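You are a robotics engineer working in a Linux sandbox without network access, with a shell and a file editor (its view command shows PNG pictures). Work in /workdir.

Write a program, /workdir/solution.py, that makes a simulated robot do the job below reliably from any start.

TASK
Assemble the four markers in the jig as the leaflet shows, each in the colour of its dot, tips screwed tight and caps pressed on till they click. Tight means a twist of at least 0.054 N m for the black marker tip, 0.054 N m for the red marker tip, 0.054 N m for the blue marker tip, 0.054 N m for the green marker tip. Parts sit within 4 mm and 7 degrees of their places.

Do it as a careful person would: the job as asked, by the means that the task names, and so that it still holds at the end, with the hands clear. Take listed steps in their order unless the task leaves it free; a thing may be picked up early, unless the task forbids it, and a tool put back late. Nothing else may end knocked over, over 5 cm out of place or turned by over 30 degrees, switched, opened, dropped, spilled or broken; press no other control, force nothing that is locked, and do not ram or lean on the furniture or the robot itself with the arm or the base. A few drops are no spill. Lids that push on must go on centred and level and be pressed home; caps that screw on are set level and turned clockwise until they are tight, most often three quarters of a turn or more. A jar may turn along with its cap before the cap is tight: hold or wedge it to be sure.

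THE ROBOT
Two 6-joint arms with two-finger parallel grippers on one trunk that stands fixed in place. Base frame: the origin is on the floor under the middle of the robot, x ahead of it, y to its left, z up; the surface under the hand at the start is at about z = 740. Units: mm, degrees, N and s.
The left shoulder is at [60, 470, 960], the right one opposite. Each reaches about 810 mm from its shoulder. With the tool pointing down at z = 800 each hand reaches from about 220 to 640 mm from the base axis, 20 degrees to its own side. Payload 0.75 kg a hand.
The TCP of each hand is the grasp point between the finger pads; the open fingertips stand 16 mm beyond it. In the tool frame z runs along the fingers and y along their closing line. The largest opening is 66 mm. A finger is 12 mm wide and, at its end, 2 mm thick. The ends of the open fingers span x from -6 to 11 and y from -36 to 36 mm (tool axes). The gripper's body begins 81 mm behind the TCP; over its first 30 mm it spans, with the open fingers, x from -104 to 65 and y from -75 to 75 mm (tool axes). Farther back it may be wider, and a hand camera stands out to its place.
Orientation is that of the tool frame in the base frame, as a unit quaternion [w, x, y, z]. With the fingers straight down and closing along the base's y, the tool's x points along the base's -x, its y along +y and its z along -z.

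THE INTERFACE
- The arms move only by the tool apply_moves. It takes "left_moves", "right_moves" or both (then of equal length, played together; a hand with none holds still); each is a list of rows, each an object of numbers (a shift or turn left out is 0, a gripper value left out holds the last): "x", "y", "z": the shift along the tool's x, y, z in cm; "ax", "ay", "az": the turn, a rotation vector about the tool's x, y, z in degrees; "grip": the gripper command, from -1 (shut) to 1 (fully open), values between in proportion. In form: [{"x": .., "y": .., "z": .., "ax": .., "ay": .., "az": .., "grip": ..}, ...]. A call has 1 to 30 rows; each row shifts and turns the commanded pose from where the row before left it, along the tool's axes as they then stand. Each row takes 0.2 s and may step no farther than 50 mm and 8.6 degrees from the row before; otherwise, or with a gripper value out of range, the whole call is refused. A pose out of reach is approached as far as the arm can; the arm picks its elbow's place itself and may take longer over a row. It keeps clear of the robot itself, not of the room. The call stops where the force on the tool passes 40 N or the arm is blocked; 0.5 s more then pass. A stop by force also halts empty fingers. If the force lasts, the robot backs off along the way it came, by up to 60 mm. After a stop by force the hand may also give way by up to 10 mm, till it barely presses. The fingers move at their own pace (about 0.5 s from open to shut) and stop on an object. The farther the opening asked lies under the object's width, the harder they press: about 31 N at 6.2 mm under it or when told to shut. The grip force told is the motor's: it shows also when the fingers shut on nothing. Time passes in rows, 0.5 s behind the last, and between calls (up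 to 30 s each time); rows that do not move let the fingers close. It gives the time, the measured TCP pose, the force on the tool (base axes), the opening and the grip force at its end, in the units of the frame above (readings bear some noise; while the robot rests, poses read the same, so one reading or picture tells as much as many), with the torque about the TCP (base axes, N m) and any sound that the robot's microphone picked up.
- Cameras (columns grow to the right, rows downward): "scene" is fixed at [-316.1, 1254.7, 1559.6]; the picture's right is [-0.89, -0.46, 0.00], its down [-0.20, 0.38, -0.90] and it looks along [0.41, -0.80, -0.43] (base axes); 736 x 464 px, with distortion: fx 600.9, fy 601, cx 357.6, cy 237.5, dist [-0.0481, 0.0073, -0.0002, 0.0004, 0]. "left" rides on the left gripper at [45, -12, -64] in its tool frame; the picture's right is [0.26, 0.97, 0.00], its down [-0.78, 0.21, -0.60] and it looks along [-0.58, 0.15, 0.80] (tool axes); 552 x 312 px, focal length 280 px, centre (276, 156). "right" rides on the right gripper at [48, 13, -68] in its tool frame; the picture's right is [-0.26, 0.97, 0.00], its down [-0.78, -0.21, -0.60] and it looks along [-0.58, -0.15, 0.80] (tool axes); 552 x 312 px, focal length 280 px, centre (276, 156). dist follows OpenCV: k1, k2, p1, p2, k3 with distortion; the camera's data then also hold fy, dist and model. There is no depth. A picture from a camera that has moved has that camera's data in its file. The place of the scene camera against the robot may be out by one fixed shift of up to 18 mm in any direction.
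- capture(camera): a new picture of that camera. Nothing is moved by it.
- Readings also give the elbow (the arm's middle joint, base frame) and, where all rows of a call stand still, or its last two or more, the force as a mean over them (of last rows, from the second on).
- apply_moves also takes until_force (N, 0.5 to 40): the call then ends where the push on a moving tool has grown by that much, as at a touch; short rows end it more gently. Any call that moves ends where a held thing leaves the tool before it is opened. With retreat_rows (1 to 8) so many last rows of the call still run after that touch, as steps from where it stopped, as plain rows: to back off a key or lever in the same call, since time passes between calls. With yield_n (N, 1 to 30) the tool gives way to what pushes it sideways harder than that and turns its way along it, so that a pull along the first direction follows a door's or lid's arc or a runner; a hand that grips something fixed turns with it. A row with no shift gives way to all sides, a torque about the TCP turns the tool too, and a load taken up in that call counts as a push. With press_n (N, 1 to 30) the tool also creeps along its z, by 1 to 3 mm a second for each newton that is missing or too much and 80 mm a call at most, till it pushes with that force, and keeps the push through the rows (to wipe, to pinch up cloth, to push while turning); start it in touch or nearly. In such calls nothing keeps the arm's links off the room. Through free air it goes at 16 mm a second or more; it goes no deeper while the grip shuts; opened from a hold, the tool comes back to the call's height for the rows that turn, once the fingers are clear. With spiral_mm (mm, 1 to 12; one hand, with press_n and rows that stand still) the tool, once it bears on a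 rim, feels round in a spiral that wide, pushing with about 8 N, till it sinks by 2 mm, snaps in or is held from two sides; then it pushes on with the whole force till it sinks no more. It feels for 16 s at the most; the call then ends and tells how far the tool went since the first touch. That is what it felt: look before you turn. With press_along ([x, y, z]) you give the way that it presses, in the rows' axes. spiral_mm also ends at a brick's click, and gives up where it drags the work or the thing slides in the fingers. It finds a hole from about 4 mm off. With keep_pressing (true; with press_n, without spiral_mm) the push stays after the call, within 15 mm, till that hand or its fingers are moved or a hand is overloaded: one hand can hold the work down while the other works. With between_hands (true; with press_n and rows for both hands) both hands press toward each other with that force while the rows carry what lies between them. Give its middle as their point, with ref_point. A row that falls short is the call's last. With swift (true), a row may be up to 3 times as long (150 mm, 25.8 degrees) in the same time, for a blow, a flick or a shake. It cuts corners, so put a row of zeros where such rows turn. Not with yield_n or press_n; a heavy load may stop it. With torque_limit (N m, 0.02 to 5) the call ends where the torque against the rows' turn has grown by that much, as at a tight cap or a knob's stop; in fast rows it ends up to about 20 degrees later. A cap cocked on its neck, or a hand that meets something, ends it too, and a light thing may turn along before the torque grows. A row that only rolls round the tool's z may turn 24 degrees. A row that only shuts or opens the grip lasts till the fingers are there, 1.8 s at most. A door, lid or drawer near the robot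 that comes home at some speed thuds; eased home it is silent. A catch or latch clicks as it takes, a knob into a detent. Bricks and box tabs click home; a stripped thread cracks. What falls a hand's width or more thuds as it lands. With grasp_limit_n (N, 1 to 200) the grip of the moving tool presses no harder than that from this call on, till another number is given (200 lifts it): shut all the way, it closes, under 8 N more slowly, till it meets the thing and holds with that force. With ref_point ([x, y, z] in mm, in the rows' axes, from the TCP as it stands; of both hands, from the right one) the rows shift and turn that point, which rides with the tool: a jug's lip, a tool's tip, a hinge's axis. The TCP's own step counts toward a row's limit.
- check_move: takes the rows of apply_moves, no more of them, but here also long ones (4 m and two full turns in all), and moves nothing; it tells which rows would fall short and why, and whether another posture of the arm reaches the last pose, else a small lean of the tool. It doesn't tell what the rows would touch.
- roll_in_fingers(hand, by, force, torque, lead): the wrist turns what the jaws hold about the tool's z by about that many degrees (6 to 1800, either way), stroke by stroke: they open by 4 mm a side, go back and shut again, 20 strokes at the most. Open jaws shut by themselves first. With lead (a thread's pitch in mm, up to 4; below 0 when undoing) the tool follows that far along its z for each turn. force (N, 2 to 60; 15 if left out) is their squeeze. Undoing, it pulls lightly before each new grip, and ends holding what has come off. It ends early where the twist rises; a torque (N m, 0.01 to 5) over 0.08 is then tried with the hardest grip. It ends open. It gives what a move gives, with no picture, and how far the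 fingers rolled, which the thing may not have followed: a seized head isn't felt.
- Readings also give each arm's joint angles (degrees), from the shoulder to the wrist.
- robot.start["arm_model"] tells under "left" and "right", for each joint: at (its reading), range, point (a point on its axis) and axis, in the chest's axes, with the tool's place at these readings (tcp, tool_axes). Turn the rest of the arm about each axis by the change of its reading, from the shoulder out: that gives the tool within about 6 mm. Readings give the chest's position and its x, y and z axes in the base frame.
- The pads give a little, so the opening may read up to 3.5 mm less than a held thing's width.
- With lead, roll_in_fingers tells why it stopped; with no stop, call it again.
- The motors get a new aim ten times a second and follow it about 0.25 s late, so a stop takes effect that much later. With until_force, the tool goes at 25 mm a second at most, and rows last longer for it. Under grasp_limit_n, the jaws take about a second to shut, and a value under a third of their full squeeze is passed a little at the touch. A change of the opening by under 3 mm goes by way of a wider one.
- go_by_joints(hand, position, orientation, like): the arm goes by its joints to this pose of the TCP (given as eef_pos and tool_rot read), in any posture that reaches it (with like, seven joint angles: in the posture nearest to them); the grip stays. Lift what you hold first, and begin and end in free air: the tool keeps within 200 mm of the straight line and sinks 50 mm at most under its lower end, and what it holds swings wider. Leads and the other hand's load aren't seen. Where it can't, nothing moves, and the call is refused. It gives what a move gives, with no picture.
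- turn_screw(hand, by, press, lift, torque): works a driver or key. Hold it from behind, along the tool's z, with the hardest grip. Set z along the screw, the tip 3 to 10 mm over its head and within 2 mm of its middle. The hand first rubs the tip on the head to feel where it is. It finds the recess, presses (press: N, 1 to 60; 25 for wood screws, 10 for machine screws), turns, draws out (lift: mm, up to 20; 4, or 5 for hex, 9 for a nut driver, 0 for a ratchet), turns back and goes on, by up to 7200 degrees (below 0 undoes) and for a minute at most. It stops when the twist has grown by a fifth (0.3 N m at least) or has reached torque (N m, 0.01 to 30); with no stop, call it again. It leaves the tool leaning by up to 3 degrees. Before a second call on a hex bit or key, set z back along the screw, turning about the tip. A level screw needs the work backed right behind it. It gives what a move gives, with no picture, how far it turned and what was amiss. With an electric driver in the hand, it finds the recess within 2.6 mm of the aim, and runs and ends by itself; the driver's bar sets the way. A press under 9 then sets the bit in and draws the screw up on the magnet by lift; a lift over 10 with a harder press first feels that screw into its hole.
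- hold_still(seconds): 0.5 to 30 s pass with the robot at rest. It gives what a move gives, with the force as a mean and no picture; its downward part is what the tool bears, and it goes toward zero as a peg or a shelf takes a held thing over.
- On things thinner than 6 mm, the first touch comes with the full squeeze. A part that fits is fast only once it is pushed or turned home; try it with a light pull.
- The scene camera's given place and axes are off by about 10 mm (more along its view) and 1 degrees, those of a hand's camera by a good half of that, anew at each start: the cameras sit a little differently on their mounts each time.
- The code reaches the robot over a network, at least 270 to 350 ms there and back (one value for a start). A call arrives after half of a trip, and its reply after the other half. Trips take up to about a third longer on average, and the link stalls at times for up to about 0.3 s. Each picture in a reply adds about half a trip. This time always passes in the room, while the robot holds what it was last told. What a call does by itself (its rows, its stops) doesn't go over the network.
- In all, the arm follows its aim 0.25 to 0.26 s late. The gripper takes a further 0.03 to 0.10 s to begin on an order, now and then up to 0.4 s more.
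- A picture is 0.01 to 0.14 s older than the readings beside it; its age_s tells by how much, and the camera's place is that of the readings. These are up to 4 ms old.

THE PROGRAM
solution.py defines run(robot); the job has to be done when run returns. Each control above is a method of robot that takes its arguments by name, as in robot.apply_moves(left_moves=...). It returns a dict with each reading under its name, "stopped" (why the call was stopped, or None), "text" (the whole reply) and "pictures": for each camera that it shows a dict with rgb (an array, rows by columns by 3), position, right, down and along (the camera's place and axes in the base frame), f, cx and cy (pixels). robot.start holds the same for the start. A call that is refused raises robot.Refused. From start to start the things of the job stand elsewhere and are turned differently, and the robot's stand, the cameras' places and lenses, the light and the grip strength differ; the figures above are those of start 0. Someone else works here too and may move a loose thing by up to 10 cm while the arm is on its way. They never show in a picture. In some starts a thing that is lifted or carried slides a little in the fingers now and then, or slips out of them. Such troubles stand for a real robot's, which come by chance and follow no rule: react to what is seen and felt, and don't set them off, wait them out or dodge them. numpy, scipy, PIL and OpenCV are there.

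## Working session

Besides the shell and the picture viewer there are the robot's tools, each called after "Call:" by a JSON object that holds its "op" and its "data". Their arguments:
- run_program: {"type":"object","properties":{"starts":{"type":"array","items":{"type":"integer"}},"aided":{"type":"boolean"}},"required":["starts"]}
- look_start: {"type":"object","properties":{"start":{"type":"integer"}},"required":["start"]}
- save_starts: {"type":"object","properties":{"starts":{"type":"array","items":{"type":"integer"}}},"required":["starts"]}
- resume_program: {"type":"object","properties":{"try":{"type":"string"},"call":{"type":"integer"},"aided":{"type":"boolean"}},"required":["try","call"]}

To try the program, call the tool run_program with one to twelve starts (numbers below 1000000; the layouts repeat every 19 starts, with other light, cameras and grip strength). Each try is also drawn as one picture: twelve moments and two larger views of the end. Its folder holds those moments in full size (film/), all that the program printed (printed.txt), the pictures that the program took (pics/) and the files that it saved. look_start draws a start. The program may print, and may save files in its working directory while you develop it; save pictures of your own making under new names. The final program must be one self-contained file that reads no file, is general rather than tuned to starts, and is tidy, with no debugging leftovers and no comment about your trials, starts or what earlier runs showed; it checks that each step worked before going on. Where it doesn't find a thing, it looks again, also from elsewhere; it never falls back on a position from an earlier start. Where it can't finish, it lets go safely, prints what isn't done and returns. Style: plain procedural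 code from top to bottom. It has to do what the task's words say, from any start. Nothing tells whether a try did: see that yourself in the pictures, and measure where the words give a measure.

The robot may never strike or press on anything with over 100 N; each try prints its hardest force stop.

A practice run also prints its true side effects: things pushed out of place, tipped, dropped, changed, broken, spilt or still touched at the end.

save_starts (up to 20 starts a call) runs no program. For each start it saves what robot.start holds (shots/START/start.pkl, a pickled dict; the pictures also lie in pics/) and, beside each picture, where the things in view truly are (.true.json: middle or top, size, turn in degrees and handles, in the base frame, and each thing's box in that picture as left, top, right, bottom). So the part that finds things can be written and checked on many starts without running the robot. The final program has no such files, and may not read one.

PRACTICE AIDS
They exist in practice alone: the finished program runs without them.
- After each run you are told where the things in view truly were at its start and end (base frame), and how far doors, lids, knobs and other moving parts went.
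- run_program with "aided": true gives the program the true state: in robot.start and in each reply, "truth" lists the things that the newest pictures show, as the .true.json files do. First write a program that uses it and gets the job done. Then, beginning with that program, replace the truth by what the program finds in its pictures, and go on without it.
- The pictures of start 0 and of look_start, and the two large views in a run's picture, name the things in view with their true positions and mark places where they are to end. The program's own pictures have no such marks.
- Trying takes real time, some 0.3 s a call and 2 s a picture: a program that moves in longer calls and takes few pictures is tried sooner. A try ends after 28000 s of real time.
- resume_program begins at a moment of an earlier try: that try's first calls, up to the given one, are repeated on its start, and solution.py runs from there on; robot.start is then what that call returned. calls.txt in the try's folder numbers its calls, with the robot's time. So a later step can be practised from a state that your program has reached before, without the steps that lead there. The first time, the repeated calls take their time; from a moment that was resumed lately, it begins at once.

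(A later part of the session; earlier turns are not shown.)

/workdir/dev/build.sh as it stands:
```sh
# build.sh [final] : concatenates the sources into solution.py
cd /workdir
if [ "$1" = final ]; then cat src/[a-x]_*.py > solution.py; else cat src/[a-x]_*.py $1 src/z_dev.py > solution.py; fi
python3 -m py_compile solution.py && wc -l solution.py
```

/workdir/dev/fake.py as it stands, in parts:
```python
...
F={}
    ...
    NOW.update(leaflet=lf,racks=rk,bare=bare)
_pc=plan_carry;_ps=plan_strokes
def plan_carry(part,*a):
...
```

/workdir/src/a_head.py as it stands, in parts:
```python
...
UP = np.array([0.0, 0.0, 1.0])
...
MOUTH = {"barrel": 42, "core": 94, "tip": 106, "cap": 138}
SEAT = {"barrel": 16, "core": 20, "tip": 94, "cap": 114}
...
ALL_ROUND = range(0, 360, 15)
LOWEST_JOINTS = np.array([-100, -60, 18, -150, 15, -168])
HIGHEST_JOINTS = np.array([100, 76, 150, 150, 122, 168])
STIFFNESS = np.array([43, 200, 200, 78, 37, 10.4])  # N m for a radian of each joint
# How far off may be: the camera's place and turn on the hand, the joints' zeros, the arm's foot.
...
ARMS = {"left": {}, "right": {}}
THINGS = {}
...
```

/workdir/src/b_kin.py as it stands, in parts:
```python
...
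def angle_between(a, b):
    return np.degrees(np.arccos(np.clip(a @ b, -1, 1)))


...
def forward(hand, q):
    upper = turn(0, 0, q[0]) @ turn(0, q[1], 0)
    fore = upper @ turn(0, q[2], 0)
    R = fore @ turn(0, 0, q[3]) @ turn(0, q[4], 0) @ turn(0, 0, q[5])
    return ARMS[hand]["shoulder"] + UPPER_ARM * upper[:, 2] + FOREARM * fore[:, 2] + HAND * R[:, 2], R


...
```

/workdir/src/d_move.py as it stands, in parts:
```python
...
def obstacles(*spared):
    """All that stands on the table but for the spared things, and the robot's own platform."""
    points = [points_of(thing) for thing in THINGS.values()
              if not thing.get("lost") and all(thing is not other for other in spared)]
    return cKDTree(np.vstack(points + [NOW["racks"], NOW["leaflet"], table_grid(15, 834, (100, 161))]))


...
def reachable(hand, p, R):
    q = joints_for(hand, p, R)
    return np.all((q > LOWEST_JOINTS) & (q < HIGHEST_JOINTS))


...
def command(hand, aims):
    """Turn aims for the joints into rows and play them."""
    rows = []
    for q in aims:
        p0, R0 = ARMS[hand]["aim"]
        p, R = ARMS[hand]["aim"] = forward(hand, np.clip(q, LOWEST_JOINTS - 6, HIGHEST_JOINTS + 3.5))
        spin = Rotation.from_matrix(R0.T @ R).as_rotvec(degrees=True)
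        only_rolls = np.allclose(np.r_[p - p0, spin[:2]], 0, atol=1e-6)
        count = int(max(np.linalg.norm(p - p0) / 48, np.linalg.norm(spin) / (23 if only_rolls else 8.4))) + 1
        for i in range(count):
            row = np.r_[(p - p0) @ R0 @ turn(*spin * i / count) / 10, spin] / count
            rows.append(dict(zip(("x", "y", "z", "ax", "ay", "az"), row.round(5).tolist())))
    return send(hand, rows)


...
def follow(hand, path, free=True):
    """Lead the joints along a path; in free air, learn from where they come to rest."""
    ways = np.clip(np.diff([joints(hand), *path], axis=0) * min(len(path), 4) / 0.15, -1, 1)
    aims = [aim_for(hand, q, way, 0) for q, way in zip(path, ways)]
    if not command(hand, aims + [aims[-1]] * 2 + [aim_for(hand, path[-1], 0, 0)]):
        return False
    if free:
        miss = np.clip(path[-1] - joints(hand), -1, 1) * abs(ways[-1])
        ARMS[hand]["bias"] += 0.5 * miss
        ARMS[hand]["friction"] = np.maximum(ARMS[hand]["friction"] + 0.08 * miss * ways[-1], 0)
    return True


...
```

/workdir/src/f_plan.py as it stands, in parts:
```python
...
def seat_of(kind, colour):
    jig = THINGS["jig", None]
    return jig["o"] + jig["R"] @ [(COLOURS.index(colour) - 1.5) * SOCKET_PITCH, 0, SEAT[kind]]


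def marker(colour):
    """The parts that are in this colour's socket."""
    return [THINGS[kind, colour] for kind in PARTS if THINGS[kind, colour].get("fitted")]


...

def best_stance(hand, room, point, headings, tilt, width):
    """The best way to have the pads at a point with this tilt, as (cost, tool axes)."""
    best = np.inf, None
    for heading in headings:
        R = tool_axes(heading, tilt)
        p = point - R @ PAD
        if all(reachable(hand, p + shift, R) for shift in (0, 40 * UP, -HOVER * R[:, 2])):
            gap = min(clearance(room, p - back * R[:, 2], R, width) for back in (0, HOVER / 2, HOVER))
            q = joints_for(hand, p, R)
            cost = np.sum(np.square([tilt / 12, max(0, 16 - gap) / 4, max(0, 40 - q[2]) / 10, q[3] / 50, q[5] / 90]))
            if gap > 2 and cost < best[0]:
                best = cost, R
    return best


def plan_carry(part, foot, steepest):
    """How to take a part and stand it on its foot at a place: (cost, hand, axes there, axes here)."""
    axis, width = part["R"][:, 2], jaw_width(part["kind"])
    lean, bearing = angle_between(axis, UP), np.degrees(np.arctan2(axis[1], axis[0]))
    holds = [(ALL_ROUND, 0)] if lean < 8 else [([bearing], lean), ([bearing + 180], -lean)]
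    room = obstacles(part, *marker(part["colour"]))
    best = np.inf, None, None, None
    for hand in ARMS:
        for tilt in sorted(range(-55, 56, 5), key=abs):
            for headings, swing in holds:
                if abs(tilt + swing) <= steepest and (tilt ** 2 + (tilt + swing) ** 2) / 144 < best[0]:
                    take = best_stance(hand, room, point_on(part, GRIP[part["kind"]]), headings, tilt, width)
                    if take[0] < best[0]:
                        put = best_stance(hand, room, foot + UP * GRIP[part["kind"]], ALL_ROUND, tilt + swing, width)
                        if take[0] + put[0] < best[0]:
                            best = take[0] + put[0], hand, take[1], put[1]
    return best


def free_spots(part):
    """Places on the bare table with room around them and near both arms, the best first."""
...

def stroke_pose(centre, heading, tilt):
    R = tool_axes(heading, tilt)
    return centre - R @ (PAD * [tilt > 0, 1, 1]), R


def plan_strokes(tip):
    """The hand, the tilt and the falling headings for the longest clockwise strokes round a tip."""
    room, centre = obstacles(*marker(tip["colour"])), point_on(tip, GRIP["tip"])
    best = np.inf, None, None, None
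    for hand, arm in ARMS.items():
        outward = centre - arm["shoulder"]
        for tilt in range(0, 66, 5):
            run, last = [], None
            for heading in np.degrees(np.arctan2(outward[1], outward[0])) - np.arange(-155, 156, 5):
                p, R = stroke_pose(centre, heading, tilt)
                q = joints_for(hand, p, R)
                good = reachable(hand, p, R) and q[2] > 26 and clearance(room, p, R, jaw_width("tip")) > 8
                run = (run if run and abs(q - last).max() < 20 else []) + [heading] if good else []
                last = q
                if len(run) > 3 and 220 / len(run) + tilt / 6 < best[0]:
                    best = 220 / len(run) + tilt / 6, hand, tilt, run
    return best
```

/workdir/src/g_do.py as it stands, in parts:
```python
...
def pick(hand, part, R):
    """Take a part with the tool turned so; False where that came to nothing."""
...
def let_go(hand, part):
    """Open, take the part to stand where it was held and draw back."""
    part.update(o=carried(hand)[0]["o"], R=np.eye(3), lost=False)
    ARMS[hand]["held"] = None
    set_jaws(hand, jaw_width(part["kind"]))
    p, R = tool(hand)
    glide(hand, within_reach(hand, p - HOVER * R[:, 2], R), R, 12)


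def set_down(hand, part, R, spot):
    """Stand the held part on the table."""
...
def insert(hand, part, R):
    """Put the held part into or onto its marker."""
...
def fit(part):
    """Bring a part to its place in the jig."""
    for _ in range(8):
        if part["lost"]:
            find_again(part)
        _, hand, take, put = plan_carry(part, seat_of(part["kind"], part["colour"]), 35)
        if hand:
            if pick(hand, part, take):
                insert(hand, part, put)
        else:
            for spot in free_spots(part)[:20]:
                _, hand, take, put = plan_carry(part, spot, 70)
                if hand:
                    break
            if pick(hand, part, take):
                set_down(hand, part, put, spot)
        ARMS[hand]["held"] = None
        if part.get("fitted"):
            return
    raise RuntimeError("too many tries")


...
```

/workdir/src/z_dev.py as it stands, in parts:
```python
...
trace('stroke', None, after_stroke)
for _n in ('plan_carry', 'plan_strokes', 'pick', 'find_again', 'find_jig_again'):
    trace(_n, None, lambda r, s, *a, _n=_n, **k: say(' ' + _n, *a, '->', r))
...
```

```bash
cd /workdir && python3 - <<'EOF'
s=open('src/f_plan.py').read()
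s=s.replace('def best_stance(hand, room, point, headings, tilt, width):','def best_stance(hand, room, point, headings, tilt, width, rise):')
s=s.replace('(0, 40 * UP, -HOVER','(0, rise * UP, -HOVER')
s=s.replace('''headings, tilt, width)
                    if take''','''headings, tilt, width, 35)
                    if take''')
s=s.replace('tilt + swing, width)','tilt + swing, width, rise)')
s=s.replace('def plan_carry(part, foot, steepest):','def plan_carry(part, foot, rise, steepest):')
open('src/f_plan.py','w').write(s)
s=open('src/g_do.py').read()
s=s.replace('''part["colour"]), 35)''','''part["colour"]), MOUTH[part["kind"]] - SEAT[part["kind"]] + 22, 35)''').replace('plan_carry(part, spot, 70)','plan_carry(part, spot, 35, 70)')
open('src/g_do.py','w').write(s)
s=open('src/d_move.py').read()
s=s.replace('''        p, R = ARMS[hand]["aim"] = forward(hand, np.clip(q, LOWEST_JOINTS - 6, HIGHEST_JOINTS + 3.5))
''','''        allowed = np.clip(q, LOWEST_JOINTS - 6, HIGHEST_JOINTS + 3.5)
        allowed[1] -= (allowed[2] - q[2]) / 2
        p, R = ARMS[hand]["aim"] = forward(hand, allowed)
''')
s=s.replace('ARMS[hand]["bias"] += 0.5 * miss','ARMS[hand]["bias"] = np.clip(ARMS[hand]["bias"] + 0.5 * miss, -3, 3)')
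open('src/d_move.py','w').write(s)
EOF
export OMP_NUM_THREADS=1 OPENBLAS_NUM_THREADS=1; (python3 dev/fake.py 0 1 2 3 4 5 6 7 8 9 > /tmp/a.txt 2>&1 & python3 dev/fake.py 10 11 12 13 14 15 16 17 18 > /tmp/b.txt 2>&1; wait); cat /tmp/a.txt /tmp/b.txt | sed 's/np.float64//' | cut -c1-330
```

```text
0 cpu 6 t 1199 calls 414 pics 138 ((-7.4), ('tip', 'blue')) l5 r15 * l0 r0 r0 l10 l25 * l0 r0 * l0 r0 r15 [l15:150] r5 [r0:310] r0 [r0:310] r0 [r0:310] r20 r5 r0 r0 0 []
1 cpu 5 t 1173 calls 399 pics 135 ((-17.8), ('tip', 'blue')) l0 l0 l5 l20 l0 l0 l10 l25 * r0 l0 [l0:310] l5 [l0:310] r15 [l15:150] r5 [r0:310] * r0 l0 r35 r20 r5 0 []
2 cpu 5 t 1250 calls 427 pics 141 ((-16.4), ('tip', 'blue')) l10 l20 l5 l5 l0 l0 l0 l10 r15 [l0:310] r30 [l0:310] * r0 l0 [l0:310] * r10 l5 [l10:140] * r40 l0 l20 l10 * r0 l10 0 []
3 cpu 5 t 1114 calls 380 pics 129 ((-19.4), ('tip', 'red')) l0 l5 l15 l30 l0 l5 l20 l35 r35 [l0:310] r20 [l0:310] r5 [r10:150] r0 [r0:310] l30 r25 r10 r0 0 []
Traceback (most recent call last):
  File "/workdir/dev/fake.py", line 52, in <module>
    try: run(types.SimpleNamespace(start=st,apply_moves=apply_moves,Refused=KeyboardInterrupt))
         ~~~^^^^^^^^^^^^^^^^^^^^^^^^^^^^^^^^^^^^^^^^^^^^^^^^^^^^^^^^^^^^^^^^^^^^^^^^^^^^^^^^^^^
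  File "/workdir/src/g_do.py", line 217, in run
    fit(THINGS[kind, colour])
    ~~~^^^^^^^^^^^^^^^^^^^^^^
  File "/workdir/src/g_do.py", line 204, in fit
    if pick(hand, part, take):
       ~~~~^^^^^^^^^^^^^^^^^^
  File "/workdir/src/g_do.py", line 43, in pick
    set_jaws(hand, jaw_width(kind))
    ~~~~~~~~^^^^^^^^^^^^^^^^^^^^^^^
  File "/workdir/src/d_move.py", line 85, in set_jaws
    return send(hand, [{"grip": float(np.clip(width / 33 - 1, -1, 1))}])
  File "/workdir/src/d_move.py", line 59, in send
    reading = NOW["reading"] = NOW["robot"].apply_moves(**{hand + "_moves": rows[first:first + 30]})
                                                           ~~~~~^~~~~~~~~~
TypeError: unsupported operand type(s) for +: 'NoneType' and 'str'
4 cpu 5 t 1035 calls 377 pics 121 ((-10.3), ('tip', 'red')) l30 l15 l0 l5 l35 l15 l0 l0 r25 [r40:100] r30 [l25:110] l5 [l0:310] l0 [l0:310] * * * * * * * * * * * * * * * * * * * * * 0 []
5 cpu 6 t 1277 calls 461 pics 150 ((-15.1), ('tip', 'red')) l0 l10 l25 * l0 r0 l0 l15 l25 * l0 r5 * r15 l0 [l0:310] r30 [l20:130] r15 [r25:110] r15 [r0:310] * r0 l0 l25 r25 r5 0 []
6 cpu 5 t 1127 calls 393 pics 133 ((-7.8), ('tip', 'red')) l0 l10 l25 r20 l0 l15 l30 * l0 r0 r25 [l0:310] r10 [r20:130] r0 [r0:310] r0 [r0:310] r30 r15 r30 r0 0 []
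7 cpu 5 t 1193 calls 406 pics 136 ((-16.3), ('tip', 'red')) l35 l0 l10 l25 l0 l5 l10 l30 * r30 l0 [l0:310] r20 [l0:310] r10 [r10:130] r10 [r0:310] * r0 l0 r25 r10 r0 0 []
8 cpu 5 t 1165 calls 406 pics 136 ((-7.8), ('tip', 'red')) l5 l10 l25 * l0 r0 l0 l15 l30 * l0 r0 l15 [l0:310] r10 [r20:130] r0 [r0:310] r35 [r0:310] l25 r15 r0 r0 0 []
9 cpu 6 t 1315 calls 483 pics 154 ((-18.2), ('tip', 'red')) l0 l15 l15 l30 l0 l5 l20 l30 * r0 l0 [l0:310] * r5 l5 [l0:310] r25 [l20:90] r10 [r15:120] * r10 l0 l10 * l40 l20 r10 0 []
Traceback (most recent call last):
  File "/workdir/dev/fake.py", line 52, in <module>
    try: run(types.SimpleNamespace(start=st,apply_moves=apply_moves,Refused=KeyboardInterrupt))
         ~~~^^^^^^^^^^^^^^^^^^^^^^^^^^^^^^^^^^^^^^^^^^^^^^^^^^^^^^^^^^^^^^^^^^^^^^^^^^^^^^^^^^^
  File "/workdir/src/g_do.py", line 217, in run
    fit(THINGS[kind, colour])
    ~~~^^^^^^^^^^^^^^^^^^^^^^
  File "/workdir/src/g_do.py", line 209, in fit
    raise RuntimeError("too many tries")
RuntimeError: too many tries
10 cpu 3 t 328 calls 136 pics 55 ((12.8), ('barrel', 'blue')) l15 l25 l35 * l0 * r0 * r0 * r0 * r0 * r0 * r0 * r0 0 []
11 cpu 7 t 1405 calls 529 pics 165 ((-15.2), ('tip', 'red')) l15 l25 r30 * l10 r0 l20 l30 * l0 r15 * l0 r0 * r0 l15 [l30:110] r30 [r45:90] r15 [r25:120] r0 [r0:310] * r20 l20 l30 r15 r5 0 []
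12 cpu 5 t 1155 calls 403 pics 136 ((-8.0), ('tip', 'red')) l0 l10 l25 * l0 r0 l0 l15 l30 * l0 r0 r25 [l0:310] r30 [r20:130] r25 [r0:310] r10 [r0:310] r30 r15 r0 r0 0 []
13 cpu 5 t 1204 calls 414 pics 138 ((-7.4), ('tip', 'blue')) l30 l20 r25 * l0 r0 l10 l25 * l0 r0 * l0 r0 r15 [l15:150] r10 [r0:310] r0 [r0:310] r0 [r0:310] r20 r5 r0 r0 0 []
14 cpu 5 t 1183 calls 408 pics 136 ((-7.9), ('tip', 'red')) l0 l10 r15 * l0 r0 l0 l15 l30 * l0 r0 r25 [l0:310] r10 [r20:130] r15 [r0:310] r0 [r0:310] l30 r15 r0 r0 0 []
Traceback (most recent call last):
  File "/workdir/dev/fake.py", line 52, in <module>
    try: run(types.SimpleNamespace(start=st,apply_moves=apply_moves,Refused=KeyboardInterrupt))
         ~~~^^^^^^^^^^^^^^^^^^^^^^^^^^^^^^^^^^^^^^^^^^^^^^^^^^^^^^^^^^^^^^^^^^^^^^^^^^^^^^^^^^^
  File "/workdir/src/g_do.py", line 217, in run
    fit(THINGS[kind, colour])
    ~~~^^^^^^^^^^^^^^^^^^^^^^
  File "/workdir/src/g_do.py", line 204, in fit
    if pick(hand, part, take):
       ~~~~^^^^^^^^^^^^^^^^^^
  File "/workdir/src/g_do.py", line 43, in pick
    set_jaws(hand, jaw_width(kind))
    ~~~~~~~~^^^^^^^^^^^^^^^^^^^^^^^
  File "/workdir/src/d_move.py", line 85, in set_jaws
    return send(hand, [{"grip": float(np.clip(width / 33 - 1, -1, 1))}])
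  File "/workdir/src/d_move.py", line 59, in send
    reading = NOW["reading"] = NOW["robot"].apply_moves(**{hand + "_moves": rows[first:first + 30]})
                                                           ~~~~~^~~~~~~~~~
TypeError: unsupported operand type(s) for +: 'NoneType' and 'str'
15 cpu 7 t 1082 calls 370 pics 123 ((-7.7), ('tip', 'red')) l0 l10 l25 r0 l0 l15 l30 * l0 r0 r25 [l0:310] r25 [r20:130] r0 [r0:310] r0 [r0:310] l25 r15 * * * * * * * * * * * * * * * * * * * * * 0 []
16 cpu 5 t 1129 calls 391 pics 132 ((-18.8), ('tip', 'black')) l25 l20 l15 l15 l25 l20 l20 l15 r20 [r35:110] r5 [r0:310] r0 [r0:310] r0 [r0:310] r20 r5 r0 r0 0 []
17 cpu 5 t 1088 calls 360 pics 124 ((-16.0), ('tip', 'red')) l5 l0 l10 l25 l0 l0 l10 l30 r30 [l0:310] r15 [l0:310] r0 [r0:310] r20 [r0:310] l25 r15 r10 r0 0 []
18 cpu 5 t 1149 calls 394 pics 133 ((-7.8), ('tip', 'red')) l10 l10 l25 r30 l0 l15 l30 * l0 r0 r25 [l0:310] r10 [r20:130] r0 [r0:310] r15 [r0:310] r30 r15 r10 r0 0 []
```

```bash
cd /workdir && python3 - <<'EOF'
s=open('src/a_head.py').read()
s=s.replace('''LOWEST_JOINTS = np.array([-100, -60, 18, -150, 15, -168])
HIGHEST_JOINTS = np.array([100, 76, 150, 150, 122, 168])
''','''LOWEST_JOINTS = np.array([-120, -80, 12, -173, 8, -173])
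HIGHEST_JOINTS = np.array([120, 80.5, 160, 173, 125, 173])
JOINT_MARGIN = np.array([10, 1.5, 6, 20, 5, 5])
''')
open('src/a_head.py','w').write(s)
s=open('src/d_move.py').read()
s=s.replace('(q > LOWEST_JOINTS) & (q < HIGHEST_JOINTS)','(q > LOWEST_JOINTS + JOINT_MARGIN) & (q < HIGHEST_JOINTS - JOINT_MARGIN)').replace('LOWEST_JOINTS - 6, HIGHEST_JOINTS + 3.5','LOWEST_JOINTS, HIGHEST_JOINTS')
open('src/d_move.py','w').write(s)
s=open('src/f_plan.py').read()
s=s.replace('def plan_carry(part, foot, rise, steepest):','def plan_carry(part, foot, rise):').replace('<= steepest and','<= 70 and')
s=s.replace('obstacles(part, *marker(part["colour"]))','obstacles(THINGS[part["kind"], part["colour"]], *marker(part["colour"]))')
s=s.replace('''def stroke_pose(''','''def plan_move(part):
    """The next carry of a part as (hand, axes there, axes here, spot); no spot means into the jig."""
    kind = part["kind"]
    seat = seat_of(kind, part["colour"]), MOUTH[kind] - SEAT[kind] + 22
    cost, *direct = plan_carry(part, *seat)
    for spot in free_spots(part)[:12] if cost > 18 else []:
        first, *carry = plan_carry(part, spot, 35)
        if first + 12 < cost and first + 12 + plan_carry(dict(part, o=spot, R=np.eye(3)), *seat)[0] < cost:
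            return *carry, spot
    return *direct, None


def stroke_pose(''')
open('src/f_plan.py','w').write(s)
s=open('src/g_do.py').read()
a=s.index('        _, hand, take, put = plan_carry(part, seat_of');b=s.index('''        ARMS[hand]["held"] = None
        if part.get''')
s=s[:a]+'''        hand, take, put, spot = plan_move(part)
        if hand is None:
            raise RuntimeError("out of reach")
        if pick(hand, part, take):
            if spot is None:
                insert(hand, part, put)
            else:
                set_down(hand, part, put, spot)
'''+s[b:]
open('src/g_do.py','w').write(s)
s=open('src/z_dev.py').read()
s=s.replace("('plan_carry',","('plan_move',")
open('src/z_dev.py','w').write(s)
s=open('dev/fake.py').read()
a=s.index('_pc=plan_carry');b=s.index('def plan_strokes')
s=s[:a]+'''_pc=plan_move;_ps=plan_strokes;STIFFNESS=STIFFNESS*1000
def plan_move(part,*a):
    F['now']=(part['kind'],part['colour']);r=_pc(part,*a);F['o'].append(f"{'' if r[3] is None else '*'}{r[0][0]}{angle_between(-r[2][:,2],UP):.0f}" if r[0] else 'X');return r
'''+s[b:]
open('dev/fake.py','w').write(s)
EOF
cat > dev/fakeall.sh <<'EOF'
export OMP_NUM_THREADS=1 OPENBLAS_NUM_THREADS=1; (python3 dev/fake.py 0 1 2 3 4 5 6 7 8 9 > /tmp/a.txt 2>&1 & python3 dev/fake.py 10 11 12 13 14 15 16 17 18 > /tmp/b.txt 2>&1; wait); cat /tmp/a.txt /tmp/b.txt | sed 's/np.float64//' | grep -v '^  ' | cut -c1-330
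EOF
sh dev/fakeall.sh; sh dev/build.sh
```

```text
0 cpu 7 t 1199 calls 414 pics 138 ((9.6), ('tip', 'green')) l5 r15 *l0 r0 r0 l10 l25 *l0 r0 *l0 r0 r15 [l15:150] r5 [r0:310] r0 [r0:310] r0 [r0:310] r20 r5 r0 r0 0 []
1 cpu 6 t 1208 calls 412 pics 138 ((4.2), ('tip', 'red')) l0 l0 l5 l20 l0 l0 l10 l25 *r0 l0 [l0:310] l5 [l0:310] r15 [l15:150] r5 [r0:310] *r0 l0 *r0 l0 r20 r5 0 []
2 cpu 6 t 1222 calls 415 pics 138 ((-1.8), ('tip', 'red')) l10 l20 l5 l5 l0 l0 l0 l10 r15 [l0:310] r30 [l0:310] *r0 l0 [l0:310] *r10 l5 [l10:140] r35 l20 l10 *r0 l10 0 []
3 cpu 5 t 1159 calls 400 pics 135 ((0.9), ('cap', 'black')) l0 l5 l15 l30 l0 l5 l20 *l0 r0 *r0 l0 [l0:310] r20 [l0:310] r5 [r10:150] r0 [r0:310] l15 r25 r10 r0 0 []
4 cpu 9 t 1239 calls 455 pics 147 ((0.3), ('tip', 'red')) l30 l15 l0 l5 l35 l15 l0 l0 r25 [r40:100] r30 [l25:110] l5 [l0:310] l0 [l0:310] r45 r35 *r0 l0 *r0 l0 0 []
5 cpu 6 t 1275 calls 461 pics 150 ((3.9), ('tip', 'red')) l0 l10 l25 *l0 r0 l0 l15 l25 *l0 r5 *r15 l0 [l0:310] r30 [l20:130] r15 [r25:110] r15 [r0:310] *r0 l0 l20 r25 r5 0 []
6 cpu 5 t 1127 calls 393 pics 133 ((8.9), ('tip', 'red')) l0 l10 l25 r20 l0 l15 l30 *l0 r0 r25 [l0:310] r10 [r20:130] r0 [r0:310] r0 [r0:310] r30 r15 r30 r0 0 []
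7 cpu 6 t 1192 calls 406 pics 136 ((6.7), ('tip', 'black')) l35 l0 l10 l25 l0 l5 l10 l30 *r25 l0 [l0:310] r20 [l0:310] r10 [r10:130] r10 [r0:310] *r0 l0 r25 r10 r0 0 []
8 cpu 6 t 1168 calls 406 pics 136 ((5.3), ('tip', 'green')) l5 l10 l25 *l0 r0 l0 l15 l30 *l0 r0 l15 [l0:310] r10 [r20:130] r0 [r0:310] r30 [r0:310] l25 r15 r0 r0 0 []
9 cpu 6 t 1285 calls 472 pics 151 ((3.8), ('tip', 'blue')) l0 l15 l15 l30 l0 l5 l20 l30 *r0 l0 [l0:310] *r5 l5 [l0:310] r25 [l20:90] r10 [r15:120] *r10 l0 l10 l35 r10 0 []
Traceback (most recent call last):
TypeError: 'NoneType' object is not subscriptable
10 cpu 23 t 1210 calls 510 pics 149 ((-6.6), ('tip', 'green')) l15 l25 l35 r45 l20 l30 *l0 r30 *l0 r45 r0 [r0:310] r10 [r15:120] r25 [l65:35] *r0 l55 0 []
11 cpu 8 t 1396 calls 529 pics 165 ((7.6), ('tip', 'black')) l15 l25 r30 *l10 r0 l20 l30 *l0 r15 *l0 r0 *r0 l15 [l30:110] r30 [r45:90] r15 [r25:120] r0 [r0:310] *r20 l20 l30 r15 r5 0 []
12 cpu 6 t 1156 calls 403 pics 136 ((6.8), ('tip', 'red')) l0 l10 l25 *l0 r0 l0 l15 l30 *l0 r0 r25 [l0:310] r25 [r20:130] r20 [r0:310] r10 [r0:310] r30 r15 r0 r0 0 []
13 cpu 6 t 1204 calls 414 pics 138 ((4.8), ('barrel', 'blue')) l30 l20 r25 *l0 r0 l10 l25 *l0 r0 *l0 r0 r15 [l15:150] r10 [r0:310] r0 [r0:310] r0 [r0:310] r20 r5 r0 r0 0 []
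14 cpu 6 t 1183 calls 408 pics 136 ((6.6), ('cap', 'red')) l0 l10 r15 *l0 r0 l0 l15 l30 *l0 r0 r25 [l0:310] r10 [r20:130] r15 [r0:310] r0 [r0:310] l25 r15 r0 r0 0 []
15 cpu 7 t 1147 calls 397 pics 133 ((1.3), ('tip', 'red')) l0 l10 l25 r0 l0 l15 l30 *l0 r0 r25 [l0:310] r20 [r20:130] r0 [r0:310] r0 [r0:310] l25 r15 r50 r10 0 []
16 cpu 5 t 1123 calls 391 pics 132 ((9.0), ('tip', 'green')) l25 l20 l15 l15 l25 l20 l20 l15 r20 [r35:110] r5 [r0:310] r0 [r0:310] r0 [r0:310] r20 r5 r0 r0 0 []
17 cpu 5 t 1088 calls 360 pics 124 ((6.9), ('tip', 'green')) l5 l0 l10 l25 l0 l0 l10 l30 r30 [l0:310] r15 [l0:310] r0 [r0:310] r15 [r0:310] l25 r15 r10 r0 0 []
18 cpu 5 t 1149 calls 394 pics 133 ((7.3), ('tip', 'blue')) l10 l10 l25 r30 l0 l15 l30 *l0 r0 r25 [l0:310] r10 [r20:130] r0 [r0:310] r15 [r0:310] r30 r15 r10 r0 0 []
1215 solution.py
```

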